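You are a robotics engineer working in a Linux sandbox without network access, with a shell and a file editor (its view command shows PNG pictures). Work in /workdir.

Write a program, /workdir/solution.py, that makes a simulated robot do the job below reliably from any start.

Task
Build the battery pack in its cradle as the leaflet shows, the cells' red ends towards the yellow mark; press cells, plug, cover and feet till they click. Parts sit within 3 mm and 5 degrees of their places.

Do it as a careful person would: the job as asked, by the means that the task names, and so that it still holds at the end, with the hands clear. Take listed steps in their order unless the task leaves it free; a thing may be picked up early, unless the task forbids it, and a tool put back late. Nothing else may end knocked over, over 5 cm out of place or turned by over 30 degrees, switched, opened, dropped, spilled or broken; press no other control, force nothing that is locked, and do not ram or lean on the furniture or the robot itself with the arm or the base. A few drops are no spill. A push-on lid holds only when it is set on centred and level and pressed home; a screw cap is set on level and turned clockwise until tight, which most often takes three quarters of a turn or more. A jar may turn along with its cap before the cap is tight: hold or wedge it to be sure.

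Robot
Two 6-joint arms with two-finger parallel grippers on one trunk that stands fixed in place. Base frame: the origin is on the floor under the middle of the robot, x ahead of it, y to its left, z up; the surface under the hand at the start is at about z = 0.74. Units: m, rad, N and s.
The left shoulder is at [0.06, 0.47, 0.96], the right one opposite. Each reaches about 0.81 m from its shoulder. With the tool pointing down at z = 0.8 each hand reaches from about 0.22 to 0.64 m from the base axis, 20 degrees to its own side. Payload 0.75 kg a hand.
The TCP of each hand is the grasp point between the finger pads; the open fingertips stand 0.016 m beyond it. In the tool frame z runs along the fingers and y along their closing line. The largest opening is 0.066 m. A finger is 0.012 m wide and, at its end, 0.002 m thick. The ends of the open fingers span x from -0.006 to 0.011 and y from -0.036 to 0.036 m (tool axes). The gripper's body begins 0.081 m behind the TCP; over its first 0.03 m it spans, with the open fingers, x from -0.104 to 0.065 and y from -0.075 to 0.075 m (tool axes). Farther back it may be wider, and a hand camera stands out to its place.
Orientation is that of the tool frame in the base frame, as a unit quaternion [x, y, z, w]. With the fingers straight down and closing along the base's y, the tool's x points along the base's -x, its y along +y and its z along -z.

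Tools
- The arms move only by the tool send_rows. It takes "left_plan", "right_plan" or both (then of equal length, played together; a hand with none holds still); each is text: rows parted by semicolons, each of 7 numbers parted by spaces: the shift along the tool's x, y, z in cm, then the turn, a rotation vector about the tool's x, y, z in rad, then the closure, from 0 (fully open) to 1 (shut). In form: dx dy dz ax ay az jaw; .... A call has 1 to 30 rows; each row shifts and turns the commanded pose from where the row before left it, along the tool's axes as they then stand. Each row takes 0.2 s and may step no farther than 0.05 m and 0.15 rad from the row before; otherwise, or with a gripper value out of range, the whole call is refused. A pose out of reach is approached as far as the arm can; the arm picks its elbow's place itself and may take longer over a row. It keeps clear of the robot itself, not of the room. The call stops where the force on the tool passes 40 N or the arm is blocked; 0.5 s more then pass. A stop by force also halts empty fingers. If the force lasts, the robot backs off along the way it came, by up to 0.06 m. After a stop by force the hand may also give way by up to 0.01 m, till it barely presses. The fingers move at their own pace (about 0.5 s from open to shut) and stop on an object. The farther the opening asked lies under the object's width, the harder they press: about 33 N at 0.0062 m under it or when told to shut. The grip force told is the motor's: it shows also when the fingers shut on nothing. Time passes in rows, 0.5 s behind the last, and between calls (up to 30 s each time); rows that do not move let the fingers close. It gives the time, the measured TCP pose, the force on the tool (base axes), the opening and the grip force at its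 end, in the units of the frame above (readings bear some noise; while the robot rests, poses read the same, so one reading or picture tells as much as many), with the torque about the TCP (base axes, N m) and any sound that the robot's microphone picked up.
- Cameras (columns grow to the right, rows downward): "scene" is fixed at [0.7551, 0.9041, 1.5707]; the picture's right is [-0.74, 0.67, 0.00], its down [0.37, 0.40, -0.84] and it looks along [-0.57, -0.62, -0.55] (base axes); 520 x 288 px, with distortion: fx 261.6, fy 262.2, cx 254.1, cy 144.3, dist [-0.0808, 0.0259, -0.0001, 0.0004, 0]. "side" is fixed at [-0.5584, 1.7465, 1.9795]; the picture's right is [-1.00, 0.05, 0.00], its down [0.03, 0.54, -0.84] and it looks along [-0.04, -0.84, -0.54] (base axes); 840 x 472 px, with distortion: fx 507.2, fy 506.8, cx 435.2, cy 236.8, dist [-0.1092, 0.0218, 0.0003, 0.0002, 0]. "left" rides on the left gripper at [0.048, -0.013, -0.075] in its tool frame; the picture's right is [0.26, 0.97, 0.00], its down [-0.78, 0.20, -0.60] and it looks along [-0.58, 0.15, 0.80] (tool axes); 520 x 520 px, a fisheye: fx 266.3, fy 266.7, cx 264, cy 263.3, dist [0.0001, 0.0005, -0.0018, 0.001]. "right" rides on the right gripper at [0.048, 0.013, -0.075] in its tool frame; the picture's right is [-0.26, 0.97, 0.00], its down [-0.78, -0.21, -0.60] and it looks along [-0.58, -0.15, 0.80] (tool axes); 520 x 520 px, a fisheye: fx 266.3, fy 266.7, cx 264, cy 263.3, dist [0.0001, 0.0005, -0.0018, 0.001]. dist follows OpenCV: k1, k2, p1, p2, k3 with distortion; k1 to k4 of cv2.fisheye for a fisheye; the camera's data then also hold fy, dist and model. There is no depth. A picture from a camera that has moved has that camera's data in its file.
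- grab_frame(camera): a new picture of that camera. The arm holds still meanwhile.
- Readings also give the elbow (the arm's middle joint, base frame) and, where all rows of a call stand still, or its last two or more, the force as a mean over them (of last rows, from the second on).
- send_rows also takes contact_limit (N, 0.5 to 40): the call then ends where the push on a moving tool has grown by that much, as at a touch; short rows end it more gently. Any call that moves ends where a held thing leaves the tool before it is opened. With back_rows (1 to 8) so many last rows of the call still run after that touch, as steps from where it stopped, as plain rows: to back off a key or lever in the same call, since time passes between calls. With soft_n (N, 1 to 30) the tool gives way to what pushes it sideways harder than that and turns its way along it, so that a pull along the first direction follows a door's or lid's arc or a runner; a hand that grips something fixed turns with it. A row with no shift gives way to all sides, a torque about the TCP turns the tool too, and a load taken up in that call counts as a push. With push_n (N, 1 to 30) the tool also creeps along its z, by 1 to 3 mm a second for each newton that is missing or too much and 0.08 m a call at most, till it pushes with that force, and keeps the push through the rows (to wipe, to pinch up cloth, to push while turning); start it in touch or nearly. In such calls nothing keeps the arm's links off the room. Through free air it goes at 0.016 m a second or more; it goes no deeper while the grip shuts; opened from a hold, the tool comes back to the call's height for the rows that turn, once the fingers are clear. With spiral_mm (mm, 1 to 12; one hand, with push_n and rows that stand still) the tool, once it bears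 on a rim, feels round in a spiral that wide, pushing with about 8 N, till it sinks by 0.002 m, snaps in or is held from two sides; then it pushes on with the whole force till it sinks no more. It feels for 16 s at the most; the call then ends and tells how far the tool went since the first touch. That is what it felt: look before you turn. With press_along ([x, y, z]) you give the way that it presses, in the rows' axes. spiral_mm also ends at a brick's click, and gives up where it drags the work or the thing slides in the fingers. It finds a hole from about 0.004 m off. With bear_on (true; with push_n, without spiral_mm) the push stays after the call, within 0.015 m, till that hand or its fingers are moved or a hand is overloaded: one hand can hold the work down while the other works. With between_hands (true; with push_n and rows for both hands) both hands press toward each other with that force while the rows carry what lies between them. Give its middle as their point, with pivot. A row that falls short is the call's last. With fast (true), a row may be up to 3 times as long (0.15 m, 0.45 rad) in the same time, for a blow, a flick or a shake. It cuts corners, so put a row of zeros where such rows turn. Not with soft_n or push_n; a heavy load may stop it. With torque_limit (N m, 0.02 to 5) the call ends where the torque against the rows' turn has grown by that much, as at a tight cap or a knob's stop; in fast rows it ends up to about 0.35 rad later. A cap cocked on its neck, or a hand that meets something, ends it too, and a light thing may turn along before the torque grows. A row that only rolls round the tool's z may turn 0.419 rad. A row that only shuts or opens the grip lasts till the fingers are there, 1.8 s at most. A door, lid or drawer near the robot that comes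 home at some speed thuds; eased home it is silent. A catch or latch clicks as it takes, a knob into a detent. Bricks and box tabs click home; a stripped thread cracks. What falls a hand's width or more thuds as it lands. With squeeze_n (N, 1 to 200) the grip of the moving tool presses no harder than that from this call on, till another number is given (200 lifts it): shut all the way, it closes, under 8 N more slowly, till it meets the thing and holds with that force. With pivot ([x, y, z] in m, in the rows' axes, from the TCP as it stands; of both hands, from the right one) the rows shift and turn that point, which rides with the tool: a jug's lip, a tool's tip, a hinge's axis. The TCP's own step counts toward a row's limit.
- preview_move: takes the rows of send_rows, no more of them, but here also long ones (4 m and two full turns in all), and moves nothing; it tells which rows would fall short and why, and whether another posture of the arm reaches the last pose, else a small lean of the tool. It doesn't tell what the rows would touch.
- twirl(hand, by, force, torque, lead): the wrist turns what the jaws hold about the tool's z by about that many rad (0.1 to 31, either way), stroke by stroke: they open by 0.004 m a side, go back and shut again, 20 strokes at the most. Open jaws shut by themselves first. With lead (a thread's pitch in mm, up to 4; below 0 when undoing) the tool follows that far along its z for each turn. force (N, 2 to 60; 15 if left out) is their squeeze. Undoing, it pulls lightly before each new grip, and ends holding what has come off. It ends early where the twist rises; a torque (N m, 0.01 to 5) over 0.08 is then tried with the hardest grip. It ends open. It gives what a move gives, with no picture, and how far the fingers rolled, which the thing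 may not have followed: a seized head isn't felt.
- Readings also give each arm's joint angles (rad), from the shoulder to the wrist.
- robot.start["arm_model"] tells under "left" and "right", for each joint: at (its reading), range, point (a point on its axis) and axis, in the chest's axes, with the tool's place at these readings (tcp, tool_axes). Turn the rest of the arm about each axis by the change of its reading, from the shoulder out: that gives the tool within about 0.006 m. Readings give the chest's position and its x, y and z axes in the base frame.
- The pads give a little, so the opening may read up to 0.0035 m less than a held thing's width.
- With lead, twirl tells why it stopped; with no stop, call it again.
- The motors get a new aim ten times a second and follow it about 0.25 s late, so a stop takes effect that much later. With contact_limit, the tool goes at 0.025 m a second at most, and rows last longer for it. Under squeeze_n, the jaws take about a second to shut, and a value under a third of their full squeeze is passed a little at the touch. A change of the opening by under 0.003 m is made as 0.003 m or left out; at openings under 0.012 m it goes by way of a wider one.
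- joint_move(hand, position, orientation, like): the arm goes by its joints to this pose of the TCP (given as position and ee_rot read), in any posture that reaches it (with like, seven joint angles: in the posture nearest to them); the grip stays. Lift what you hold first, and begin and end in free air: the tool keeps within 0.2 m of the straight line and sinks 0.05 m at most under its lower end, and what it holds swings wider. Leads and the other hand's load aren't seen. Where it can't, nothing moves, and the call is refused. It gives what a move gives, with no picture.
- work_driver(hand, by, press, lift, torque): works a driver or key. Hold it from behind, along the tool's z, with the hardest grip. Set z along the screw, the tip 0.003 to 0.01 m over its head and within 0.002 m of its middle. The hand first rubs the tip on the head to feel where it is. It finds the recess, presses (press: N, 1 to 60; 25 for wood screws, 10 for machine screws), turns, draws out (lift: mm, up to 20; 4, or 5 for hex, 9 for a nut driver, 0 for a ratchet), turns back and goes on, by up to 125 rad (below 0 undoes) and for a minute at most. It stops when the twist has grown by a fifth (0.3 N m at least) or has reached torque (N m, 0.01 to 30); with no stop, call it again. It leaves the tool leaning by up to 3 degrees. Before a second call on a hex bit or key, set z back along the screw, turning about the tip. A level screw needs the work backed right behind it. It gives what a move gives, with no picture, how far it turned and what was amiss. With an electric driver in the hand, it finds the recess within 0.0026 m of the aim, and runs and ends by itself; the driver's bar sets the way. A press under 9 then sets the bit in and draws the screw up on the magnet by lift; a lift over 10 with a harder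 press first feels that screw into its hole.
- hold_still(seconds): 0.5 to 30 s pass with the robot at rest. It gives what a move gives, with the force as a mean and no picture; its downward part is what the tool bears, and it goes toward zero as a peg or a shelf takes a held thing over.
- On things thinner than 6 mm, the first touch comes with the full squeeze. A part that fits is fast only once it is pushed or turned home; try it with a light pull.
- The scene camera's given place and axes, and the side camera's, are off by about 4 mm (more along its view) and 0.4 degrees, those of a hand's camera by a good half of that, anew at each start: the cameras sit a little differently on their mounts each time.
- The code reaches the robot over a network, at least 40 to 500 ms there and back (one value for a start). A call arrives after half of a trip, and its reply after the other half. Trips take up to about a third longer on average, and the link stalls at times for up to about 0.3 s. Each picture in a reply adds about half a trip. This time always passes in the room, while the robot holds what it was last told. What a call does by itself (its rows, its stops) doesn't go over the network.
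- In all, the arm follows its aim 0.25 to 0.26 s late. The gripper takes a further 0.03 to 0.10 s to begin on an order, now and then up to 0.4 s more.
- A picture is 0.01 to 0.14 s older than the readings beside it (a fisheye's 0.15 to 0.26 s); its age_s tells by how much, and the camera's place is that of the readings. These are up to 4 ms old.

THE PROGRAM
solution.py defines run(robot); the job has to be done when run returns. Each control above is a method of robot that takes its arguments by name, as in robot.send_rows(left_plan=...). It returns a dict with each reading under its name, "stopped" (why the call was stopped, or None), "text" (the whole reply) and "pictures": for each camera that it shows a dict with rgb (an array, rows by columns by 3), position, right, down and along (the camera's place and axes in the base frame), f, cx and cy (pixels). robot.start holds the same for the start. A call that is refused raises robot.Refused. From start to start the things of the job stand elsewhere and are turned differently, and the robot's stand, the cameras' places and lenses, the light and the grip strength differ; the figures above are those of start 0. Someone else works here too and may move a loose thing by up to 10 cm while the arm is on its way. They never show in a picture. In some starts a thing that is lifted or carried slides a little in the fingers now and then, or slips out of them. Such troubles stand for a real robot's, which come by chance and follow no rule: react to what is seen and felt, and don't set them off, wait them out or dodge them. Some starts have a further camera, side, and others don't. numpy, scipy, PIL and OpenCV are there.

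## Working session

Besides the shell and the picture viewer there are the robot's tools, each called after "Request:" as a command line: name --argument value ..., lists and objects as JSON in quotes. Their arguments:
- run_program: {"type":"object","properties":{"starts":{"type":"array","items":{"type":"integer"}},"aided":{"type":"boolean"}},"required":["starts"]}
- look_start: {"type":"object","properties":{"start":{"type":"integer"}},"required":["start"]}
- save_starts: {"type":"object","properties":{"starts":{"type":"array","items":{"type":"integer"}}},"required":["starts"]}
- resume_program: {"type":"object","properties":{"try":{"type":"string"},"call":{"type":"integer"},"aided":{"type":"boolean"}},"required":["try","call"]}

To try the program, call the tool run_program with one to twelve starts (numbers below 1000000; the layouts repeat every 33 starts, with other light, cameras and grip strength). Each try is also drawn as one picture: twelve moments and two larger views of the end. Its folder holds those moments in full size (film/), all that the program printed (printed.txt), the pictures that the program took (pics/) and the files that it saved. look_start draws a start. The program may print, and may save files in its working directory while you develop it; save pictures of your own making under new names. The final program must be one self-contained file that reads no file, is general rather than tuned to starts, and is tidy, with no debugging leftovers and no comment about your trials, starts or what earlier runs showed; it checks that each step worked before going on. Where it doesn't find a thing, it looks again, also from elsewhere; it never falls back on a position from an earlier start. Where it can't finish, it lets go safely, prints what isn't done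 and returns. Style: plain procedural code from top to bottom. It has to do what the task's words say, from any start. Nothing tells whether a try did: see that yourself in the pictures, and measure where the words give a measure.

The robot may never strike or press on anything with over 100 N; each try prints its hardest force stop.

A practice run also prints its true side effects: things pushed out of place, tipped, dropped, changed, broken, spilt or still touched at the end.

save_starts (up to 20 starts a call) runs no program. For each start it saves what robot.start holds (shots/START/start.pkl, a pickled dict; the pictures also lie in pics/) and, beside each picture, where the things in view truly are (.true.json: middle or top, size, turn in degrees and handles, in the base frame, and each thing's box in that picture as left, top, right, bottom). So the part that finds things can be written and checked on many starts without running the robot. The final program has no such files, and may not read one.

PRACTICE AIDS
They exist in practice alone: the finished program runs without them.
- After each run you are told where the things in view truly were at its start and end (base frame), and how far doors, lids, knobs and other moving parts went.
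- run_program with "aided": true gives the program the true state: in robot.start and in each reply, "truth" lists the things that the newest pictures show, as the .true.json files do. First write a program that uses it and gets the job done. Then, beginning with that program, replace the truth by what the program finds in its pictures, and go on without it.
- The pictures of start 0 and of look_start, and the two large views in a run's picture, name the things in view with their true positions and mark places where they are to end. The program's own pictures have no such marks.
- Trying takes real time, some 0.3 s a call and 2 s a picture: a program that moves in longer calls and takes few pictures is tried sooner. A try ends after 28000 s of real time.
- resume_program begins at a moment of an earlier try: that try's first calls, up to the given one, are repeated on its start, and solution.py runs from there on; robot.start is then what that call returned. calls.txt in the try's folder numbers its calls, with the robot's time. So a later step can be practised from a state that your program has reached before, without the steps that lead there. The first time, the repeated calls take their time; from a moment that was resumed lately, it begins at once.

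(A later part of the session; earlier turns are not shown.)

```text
Traceback (most recent call last):
  File "solution.py", line 2149, in run
    try: _run(robot)
         ~~~~^^^^^^^
  File "solution.py", line 2007, in run
    if not get_ready():
           ~~~~~~~~~^^
  File "solution.py", line 1939, in get_ready
    if not find_cradle(pictures):
           ~~~~~~~~~~~^^^^^^^^^^
  File "solution.py", line 895, in find_cradle
    search_landmark([picture for picture in pictures if picture['hand'] == hand], kind)
    ~~~~~~~~~~~~~~~^^^^^^^^^^^^^^^^^^^^^^^^^^^^^^^^^^^^^^^^^^^^^^^^^^^^^^^^^^^^^^^^^^^^
  File "solution.py", line 835, in search_landmark
    results = [fit([past_cells(picture)], SHAPES[kind], start, spread, radii=(*wide, 7, 5, 3, 2, 2)) for wide in ((9,), (24, 18, 14, 10))]
               ~~~^^^^^^^^^^^^^^^^^^^^^^^^^^^^^^^^^^^^^^^^^^^^^^^^^^^^^^^^^^^^^^^^^^^^^^^^^^^^^^^^^^
  File "solution.py", line 2036, in fit
    r = _fit(pictures, shape, start, spread, boxes, *a, **k)
  File "solution.py", line 552, in fit
    outline = shape(apply(inv(X), camera[:3, 3]))
  File "solution.py", line 639, in shell_shape
    if known('cover', True):
       ~~~~~^^^^^^^^^^^^^^^
  File "solution.py", line 1078, in known
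    return [thing for thing in S['things'] if thing['kind'] == kind and placed in (None, thing['placed'])]
                               ~^^^^^^^^^^
KeyError: 'things'
 clicks 0 cpu 9

start 121: the program ran to its end; ended at 14 s after 14 calls; force stops 0; side effects: none; picture: runs/033_start121/film.png
truly, at the start (base frame, m): battery shell middle [0.425, 0.235, 0.747], turned -16.0 degrees; protection board middle [0.373, -0.013, 0.753], turned -81.0 degrees; battery cell middle [0.464, 0.039, 0.755], turned 119.0 degrees; battery cell middle [0.522, 0.168, 0.749], turned 0.0 degrees; battery cell middle [0.41, -0.013, 0.749], turned 47.0 degrees; battery cell middle [0.604, -0.006, 0.749], turned -66.0 degrees; battery cell middle [0.326, -0.061, 0.753], turned -68.0 degrees; battery cell middle [0.342, -0.14, 0.753], turned 47.0 degrees; plug block middle [0.553, -0.081, 0.748], turned -53.0 degrees; battery cover middle [0.564, -0.257, 0.75], turned -90.0 degrees; rubber foot middle [0.396, -0.318, 0.746], turned 129.0 degrees; rubber foot middle [0.629, -0.312, 0.746], turned -177.0 degrees; cell holder middle [0.334, -0.019, 0.745], turned -81.0 degrees; laptop drive middle [0.492, 0.375, 0.795], turned -125.0 degrees; drive holder middle [0.492, 0.375, 0.753], turned -125.0 degrees; dusty fan middle [0.447, -0.47, 0.746], turned -78.0 degrees
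truly, at the end (base frame, m): battery shell middle [0.425, 0.235, 0.747], turned -16.0 degrees; protection board middle [0.373, -0.013, 0.753], turned -81.0 degrees; battery cell middle [0.464, 0.039, 0.755], turned 119.0 degrees; battery cell middle [0.522, 0.168, 0.749], turned 0.0 degrees; battery cell middle [0.41, -0.013, 0.749], turned 47.0 degrees; battery cell middle [0.604, -0.006, 0.749], turned -66.0 degrees; battery cell middle [0.342, -0.14, 0.753], turned 47.0 degrees; plug block middle [0.553, -0.081, 0.748], turned -53.0 degrees; battery cover middle [0.564, -0.257, 0.75], turned -90.0 degrees; rubber foot middle [0.396, -0.318, 0.746], turned 129.0 degrees; rubber foot middle [0.629, -0.312, 0.746], turned -177.0 degrees; laptop drive middle [0.492, 0.375, 0.795], turned -125.0 degrees; drive holder middle [0.492, 0.375, 0.753], turned -125.0 degrees; leaflet middle [0.752, 0.027, 0.873], turned -91.0 degrees; green plug middle [0.542, 0.469, 0.746], turned -90.0 degrees; cell holder middle [0.334, -0.019, 0.745], turned -81.0 degrees
Traceback (most recent call last):
  File "solution.py", line 2149, in run
    try: _run(robot)
         ~~~~^^^^^^^
  File "solution.py", line 2007, in run
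    if not get_ready():
           ~~~~~~~~~^^
  File "solution.py", line 1939, in get_ready
    if not find_cradle(pictures):
           ~~~~~~~~~~~^^^^^^^^^^
  File "solution.py", line 895, in find_cradle
    search_landmark([picture for picture in pictures if picture['hand'] == hand], kind)
    ~~~~~~~~~~~~~~~^^^^^^^^^^^^^^^^^^^^^^^^^^^^^^^^^^^^^^^^^^^^^^^^^^^^^^^^^^^^^^^^^^^^
  File "solution.py", line 835, in search_landmark
    results = [fit([past_cells(picture)], SHAPES[kind], start, spread, radii=(*wide, 7, 5, 3, 2, 2)) for wide in ((9,), (24, 18, 14, 10))]
               ~~~^^^^^^^^^^^^^^^^^^^^^^^^^^^^^^^^^^^^^^^^^^^^^^^^^^^^^^^^^^^^^^^^^^^^^^^^^^^^^^^^^^
  File "solution.py", line 2036, in fit
    r = _fit(pictures, shape, start, spread, boxes, *a, **k)
  File "solution.py", line 552, in fit
    outline = shape(apply(inv(X), camera[:3, 3]))
  File "solution.py", line 639, in shell_shape
    if known('cover', True):
       ~~~~~^^^^^^^^^^^^^^^
  File "solution.py", line 1078, in known
    return [thing for thing in S['things'] if thing['kind'] == kind and placed in (None, thing['placed'])]
                               ~^^^^^^^^^^
KeyError: 'things'
 clicks 0 cpu 9

start 122: the program ran to its end; ended at 12 s after 14 calls; force stops 0; side effects: none; picture: runs/033_start122/film.png
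truly, at the start (base frame, m): battery shell middle [0.427, 0.249, 0.747], turned 10.0 degrees; protection board middle [0.392, 0.0, 0.753], turned -90.0 degrees; battery cell middle [0.468, 0.052, 0.755], turned -77.0 degrees; battery cell middle [0.489, -0.037, 0.755], turned -74.0 degrees; battery cell middle [0.554, 0.138, 0.749], turned -81.0 degrees; battery cell middle [0.561, 0.037, 0.749], turned -108.0 degrees; battery cell middle [0.291, 0.008, 0.749], turned 81.0 degrees; battery cell middle [0.377, 0.149, 0.749], turned -179.0 degrees; plug block middle [0.544, -0.274, 0.748], turned -111.0 degrees; battery cover middle [0.427, -0.188, 0.75], turned 8.0 degrees; rubber foot middle [0.442, -0.104, 0.746], turned -77.0 degrees; rubber foot middle [0.48, -0.291, 0.746], turned 38.0 degrees; cell holder middle [0.353, 0.0, 0.745], turned -90.0 degrees; laptop drive middle [0.492, 0.375, 0.795], turned -125.0 degrees; drive holder middle [0.492, 0.375, 0.753], turned -125.0 degrees; leaflet middle [0.723, 0.059, 0.873], turned -95.0 degrees
truly, at the end (base frame, m): battery shell middle [0.427, 0.249, 0.747], turned 10.0 degrees; protection board middle [0.392, 0.0, 0.753], turned -90.0 degrees; battery cell middle [0.468, 0.052, 0.755], turned -77.0 degrees; battery cell middle [0.489, -0.037, 0.755], turned -74.0 degrees; battery cell middle [0.554, 0.138, 0.749], turned -81.0 degrees; battery cell middle [0.561, 0.037, 0.749], turned -108.0 degrees; battery cell middle [0.291, 0.008, 0.749], turned 81.0 degrees; battery cell middle [0.377, 0.149, 0.749], turned -179.0 degrees; plug block middle [0.544, -0.274, 0.748], turned -111.0 degrees; battery cover middle [0.427, -0.188, 0.75], turned 8.0 degrees; rubber foot middle [0.442, -0.104, 0.746],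 turned -77.0 degrees; rubber foot middle [0.48, -0.291, 0.746], turned 38.0 degrees; laptop drive middle [0.492, 0.375, 0.795], turned -125.0 degrees; drive holder middle [0.492, 0.375, 0.753], turned -125.0 degrees; leaflet middle [0.723, 0.059, 0.873], turned -95.0 degrees; green plug middle [0.542, 0.469, 0.746], turned -90.0 degrees
Traceback (most recent call last):
  File "solution.py", line 2149, in run
    try: _run(robot)
         ~~~~^^^^^^^
  File "solution.py", line 2007, in run
    if not get_ready():
           ~~~~~~~~~^^
  File "solution.py", line 1939, in get_ready
    if not find_cradle(pictures):
           ~~~~~~~~~~~^^^^^^^^^^
  File "solution.py", line 895, in find_cradle
    search_landmark([picture for picture in pictures if picture['hand'] == hand], kind)
    ~~~~~~~~~~~~~~~^^^^^^^^^^^^^^^^^^^^^^^^^^^^^^^^^^^^^^^^^^^^^^^^^^^^^^^^^^^^^^^^^^^^
  File "solution.py", line 835, in search_landmark
    results = [fit([past_cells(picture)], SHAPES[kind], start, spread, radii=(*wide, 7, 5, 3, 2, 2)) for wide in ((9,), (24, 18, 14, 10))]
               ~~~^^^^^^^^^^^^^^^^^^^^^^^^^^^^^^^^^^^^^^^^^^^^^^^^^^^^^^^^^^^^^^^^^^^^^^^^^^^^^^^^^^
  File "solution.py", line 2036, in fit
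    r = _fit(pictures, shape, start, spread, boxes, *a, **k)
  File "solution.py", line 552, in fit
    outline = shape(apply(inv(X), camera[:3, 3]))
  File "solution.py", line 639, in shell_shape
    if known('cover', True):
       ~~~~~^^^^^^^^^^^^^^^
  File "solution.py", line 1078, in known
    return [thing for thing in S['things'] if thing['kind'] == kind and placed in (None, thing['placed'])]
                               ~^^^^^^^^^^
KeyError: 'things'
 clicks 0 cpu 9
```

```bash
cd /workdir && cat src/z_run.py && wc -l src/*.py && cat build.sh
```

```text
# ---------------------------------------------------------------- the job

def begin(robot):
    S.clear()
    S.update(robot=robot, reading=dict(robot.start), sightings={}, failed=[], clicks=0, slipped=False, doubt=False, goal={}, marks={})
    for key in ('offsets', 'mount'):
        S[key] = {hand: np.zeros(6) for hand in HANDS}
    S['let go at'] = {}
    S['aim'] = {hand: read_pose(hand) for hand in HANDS}
    S['band'] = {hand: BAND.copy() for hand in HANDS}
    S['jaw'] = {hand: WIDEST for hand in HANDS}
    for hand in HANDS:
        anchor(hand)


def get_ready():
    """Calibrates the arms and finds the things; tells whether the cradle was found."""
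    pictures = overview()
    if not find_cradle(pictures):
        return False
    S['things'] = [{'kind': 'cradle', 'pose': S['cradle'], 'placed': True}]
    survey(pictures)
    return True


def clear_cradle():
    """Parks the cells that lie on the cradle, and those that the pack would put out of reach."""
    far = lambda cell: min(np.linalg.norm((cell['pose'][:3, 3] - shoulder(hand))[:2]) for hand in HANDS) > 0.69
    for _ in range(10):
        cells = [cell for cell in known('cell', False) if in_the_way(cell)] or [cell for cell in known('cell', False) if far(cell)]
        if not cells:
            return True
        plan = plan_seating(cells, [seat_frame('shell') @ SHELL_SEAT @ FAR_ROW[1]], park=True)
        if np.isfinite(plan['cost']) and take(plan):
            set_down(plan)
    return False


def bring(kind, seats):
    """Makes one move that brings a thing of that kind towards one of the seats; tells whether it found one."""
    if not known(kind, False) or kind == 'plug' and not inspect(known(kind)[0]):
        return False
    loose = known(kind, False)
    plan = plan_seating([thing for thing in loose if in_the_way(thing)] or loose, [seat_frame(kind) @ seat for seat in seats])
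    if np.isfinite(plan['cost']) and take(plan):
        if plan['spot']:
            set_down(plan)
        else:
            put_in(plan, seats[plan['seat']])
    return np.isfinite(plan['cost'])


def install(kind, seats):
    """Fills all the seats with things of that kind; tells whether that has worked."""
    searches = 0
    for _ in range(2 * len(seats) + 11):
        if kind != 'shell' and not install('shell', [SHELL_SEAT]):
            return False
        free = [seat for seat in seats if not any(thing['seat'] is seat for thing in known(kind, True))]
        if not free:
            return True
        if missing(kind) and (searches < 3 or not known(kind, False)):
            searches += 1
            search_closely(kind)
        if not any(fill_from_near(kind, seat) for seat in free) and not bring(kind, free):
            look_around()
    return False


STEPS = (('the shell', 'shell', [SHELL_SEAT]), ('the far row of cells', 'cell', FAR_ROW), ('the near row of cells', 'cell', NEAR_ROW),
         ('the board', 'board', [BOARD_SEAT]), ('the plug', 'plug', [PLUG_SEAT]), ('the cover', 'cover', [COVER_SEAT]),
         ('the feet', 'foot', FOOT_SEATS))


def build_pack():
    """Takes the leaflet's steps in their order; gives what is left undone."""
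    clear_cradle()
    for step, (_, kind, seats) in enumerate(STEPS):
        if not install(kind, seats):
            return [name for name, _, _ in STEPS[step:]]
    look_around()
    return [] if install('shell', [SHELL_SEAT]) else ['the pack does not lie flat in its cradle']


def run(robot):
    begin(robot)
    if not get_ready():
        print('Nothing is done: the cradle was not found.')
        return
    undone = build_pack()
    for hand in HANDS:
        go_to_rest(hand)
    if undone:
        print('Not done:', ', '.join(undone) + '.')
  324 src/a_base.py
  276 src/b_see.py
  144 src/c_shapes.py
  172 src/d_calib.py
  324 src/e_find.py
  260 src/f_plan.py
  418 src/g_act.py
   96 src/z_run.py
 2014 total
#!/bin/bash
# usage: build.sh [dev-file ...]  -> solution.py
cd /workdir
cat src/[a-z]_*.py "$@" > solution.py
cat src/[a-z]_*.py > lib.py
python3 -m py_compile solution.py
```

```bash
cd /workdir; cat dev/trace.py
```

```text
import pickle, time, traceback
np.set_printoptions(linewidth=200, suppress=True, precision=1)
LOG, FITS, TRUTH, EVENTS, CUR = [], [], [], [], {}
LIMIT = [5, 9]
NOTES = open('notes.txt', 'w')
def note(*a):
    print(f"[{S['reading']['t']:.0f}|{len(LOG) - 1}]", *a, file=NOTES, flush=True)
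    if a[0] in ('PUT', 'SURVEY', 'TIPS', '  STOP', 'ANCHOR'): EVENTS.append({'PUT': lambda: a[1][:2] + '+-'[not a[2]], 'SURVEY': lambda: 'S' + a[1], 'TIPS': lambda: 'tips' + '+-'[not a[1]], '  STOP': lambda: 'slip' if 'left the' in a[1] else 'STOP', 'ANCHOR': lambda: 'anchor'}[a[0]]())
_look = look
def look(hand):
    raw = call(S['robot'].grab_frame, camera=hand)
    if 'heard' in raw.get('text', ''): note('  SAID (look)', [l for l in raw['text'].split('\n') if 'heard' in l])
    p = prepare(hand, raw['pictures'][hand], opening(hand))
    p['index'] = len(LOG)
    LOG.append({k: v for k, v in p.items() if k not in ('smooth', 'free', 'rgb')})
    LOG[-1].update(t=S['reading']['t'], truth=raw.get('truth'), things=[dict(t) for t in S.get('things', [])])
    return p
_fit = fit
def fit(pictures, shape, start, spread, boxes=(), *a, **k):
    r = _fit(pictures, shape, start, spread, boxes, *a, **k)
    o = shape(apply(inv(r['pose']), eye(pictures[0])[:3, 3])).astype(np.float32) if len(pictures) == 1 else None
    FITS.append(dict(r, pics=[p.get('index') for p in pictures], outline=o, start=start, spread=spread, boxes=boxes))
    return r
def six(M): return untwist(M) * [1000, 1000, 1000, 1 / DEG, 1 / DEG, 1 / DEG]
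def lean(M): return int(np.degrees(np.arccos(min(1, -M[2, 2]))))
_plan = plan_seating
def plan_seating(things, seats, park=False):
    p = _plan(things, seats, park)
    if np.isfinite(p['cost']):
        note('PLAN', things[0]['kind'], p['hand'], 'spot' if p['spot'] else f"seat{p['seat']}", f"cost {p['cost']:.1f} lean", lean(p['from'] @ p['grasp']), lean(p['to'] @ p['grasp']), 'from', p['from'][:3, 3] * 1000, 'to', p['to'][:3, 3] * 1000)
    else: note('PLAN', things[0]['kind'], 'none')
    return p
_track = track
def track(picture, thing):
    before = thing['pose']; n = len(FITS)
    ok = _track(picture, thing)
    r = max(FITS[n:], key=lambda r: r['count'])
    note(' track', ok, six(inv(before) @ r['pose']), r['count'], f"{r['share']:.2f}")
    return ok
_grip = measure_grip
def measure_grip(picture, thing):
    before = thing['grip']; n = len(FITS)
    ok = _grip(picture, thing)
    note(' grip', ok, six(inv(before) @ thing['grip']), [(f['count'], round(float(f['share']), 2)) for f in FITS[n:]], f"w {picture['opening'] * 1000:.1f}")
    return ok
_station = measure_station
def measure_station(picture, kind, held=None):
    n = len(FITS); before = seat_frame(kind)
    r = _station(picture, kind, held)
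    CUR['station'] = before if r is None else r
    if r is None: EVENTS.append('GONE')
    note(' station', None if r is None else six(inv(before) @ r), 'play', six(inv(before) @ seat_frame(kind))[[0, 1, 5]], [(f['count'], round(float(f['share']), 2)) for f in FITS[n:]])
    return r
_settle = settle
def settle(hand, goal, *a, **k):
    r = _settle(hand, goal, *a, **k)
    e = tool(hand) @ inv(goal)
    note(' settle', (tool(hand)[:3, 3] - goal[:3, 3]) * 1000, rotvec(e[:3, :3]) / DEG)
    return r
_send = send
def send(paths, **options):
    r = _send(paths, **options)
    if r['stopped']: note('  FELT' if 'push_n' in options else '  STOP', r['stopped'][:170])
    if 'heard: pop' in r.get('text', ''): EVENTS.append('POP')
    for line in r.get('text', '').split('\n'):
        if not line.startswith(('t:', 'left', 'right', 'chest', 'stopped', 'stops so')) and 'stops so far' not in line: note('  SAID', line[:150])
    return r
_push = push
def push(hand, force, *a, **k):
    r = _push(hand, force, *a, **k)
    if CUR.get('seat') is not None:
        t = CUR['plan']['thing']; F = inv(CUR['station'])
        at = (tool(hand) @ t['grip'])[:3, 3] if opening(hand) > 0.005 or t['kind'] == 'board' else apply(tool(hand), TIP.mean(0))
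        note('  push', -force[2], (apply(F, at) - CUR['seat'][:3, 3]) * 1000, r[hand + '_wrist_force'][2])
    return r
_take = take
def take(plan):
    CUR['plan'] = plan; CUR['seat'] = None
    r = _take(plan)
    note('TAKE', r, apply(inv(plan['thing']['grip']), TIP).round(4).ravel() * 1000 if r else '')
    return r
_lower = lower_into_seat
def lower_into_seat(hand, thing, seat):
    CUR['seat'] = seat; c = S['clicks']
    r = _lower(hand, thing, seat); note('LOWER', r, 'clicks', S['clicks'] - c); return r
_feel = feel_round
def feel_round(hand):
    _feel(hand); t = CUR['plan']['thing']; EVENTS.append('spiral')
    note('  push', 'spiral', (apply(inv(CUR['station']), (tool(hand) @ t['grip'])[:3, 3]) - CUR['seat'][:3, 3]) * 1000, 0)
_offset = offset_from_seat
def offset_from_seat(*a):
    r = _offset(*a); note(' offset', None if r is None else six(r), FITS[-1]['count'], f"{FITS[-1]['share']:.2f}"); return r
_tips = press_with_fingertips
def press_with_fingertips(*a):
    r = _tips(*a); note('TIPS', r); return r
_put = put_in
def put_in(plan, seat):
    _put(plan, seat); r = plan['thing']['placed']; note('PUT', plan['thing']['kind'], r)
    CUR['bad'] = CUR.get('bad', 0) + (not r)
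    if CUR['bad'] > LIMIT[0]: raise Exception('too many bad puts')
    return r
MOVES = []
_learn = learn_friction
def learn_friction(hand):
    goal, lead = S['goal'][hand]
    MOVES.append(dict(hand=hand, t=S['reading']['t'], goal=goal, lead=lead, aim=joints(hand, S['aim'][hand]), read=read_joints(hand), band=S['band'][hand].copy(), w=opening(hand), jaw=S['jaw'][hand]))
    _learn(hand)
_anchor = anchor
def anchor(hand):
    if LOG: note('ANCHOR', hand, tool(hand)[:3, 3] * 1000)
    _anchor(hand)
_inspect = inspect
def inspect(thing):
    r = _inspect(thing); note('INSPECT', r, [t['pose'][2, :3] for t in known(thing['kind'])]); return r
_survey = survey
def survey(pictures):
    _survey(pictures)
    note('SURVEY', ''.join(str(len(known(k))) for k in COUNT) + ('' if known('shell', True) or not any('seat' in t for t in S['things']) else 'out'))
    CUR['surveys'] = CUR.get('surveys', 0) + 1
    if CUR['surveys'] > LIMIT[1]: raise Exception('too many surveys')
_closely = search_closely
def search_closely(kind):
    _closely(kind); note('CLOSELY', kind, missing(kind)); EVENTS.append('close' + '+-'[missing(kind) > 0])
_top = find_on_top
def find_on_top(pictures, kind, *a):
    n = missing(kind); _top(pictures, kind, *a); note('ONTOP', kind, n, missing(kind), S['things'][-1]['pose'][:3, 3] * 1000); EVENTS.append('top' + '+-'[missing(kind) == n])
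_home = press_home
def press_home(picture, thing, seat):
    CUR['plan'] = dict(CUR.get('plan', {}), thing=thing); CUR['seat'] = seat
    r = _home(picture, thing, seat); note('HOME', r, thing['placed']); return r
_run = run
def run(robot):
    try: _run(robot)
    except Exception: traceback.print_exc(file=__import__('sys').stdout)
    finally:
        keep = {k: S[k] for k in S if k not in ('robot', 'reading')}
        pickle.dump(dict(pics=LOG, fits=FITS, S=keep, moves=MOVES), open('log.pkl', 'wb'))
        print(' '.join(EVENTS), 'clicks', S['clicks'], 'cpu', round(time.process_time()))
```

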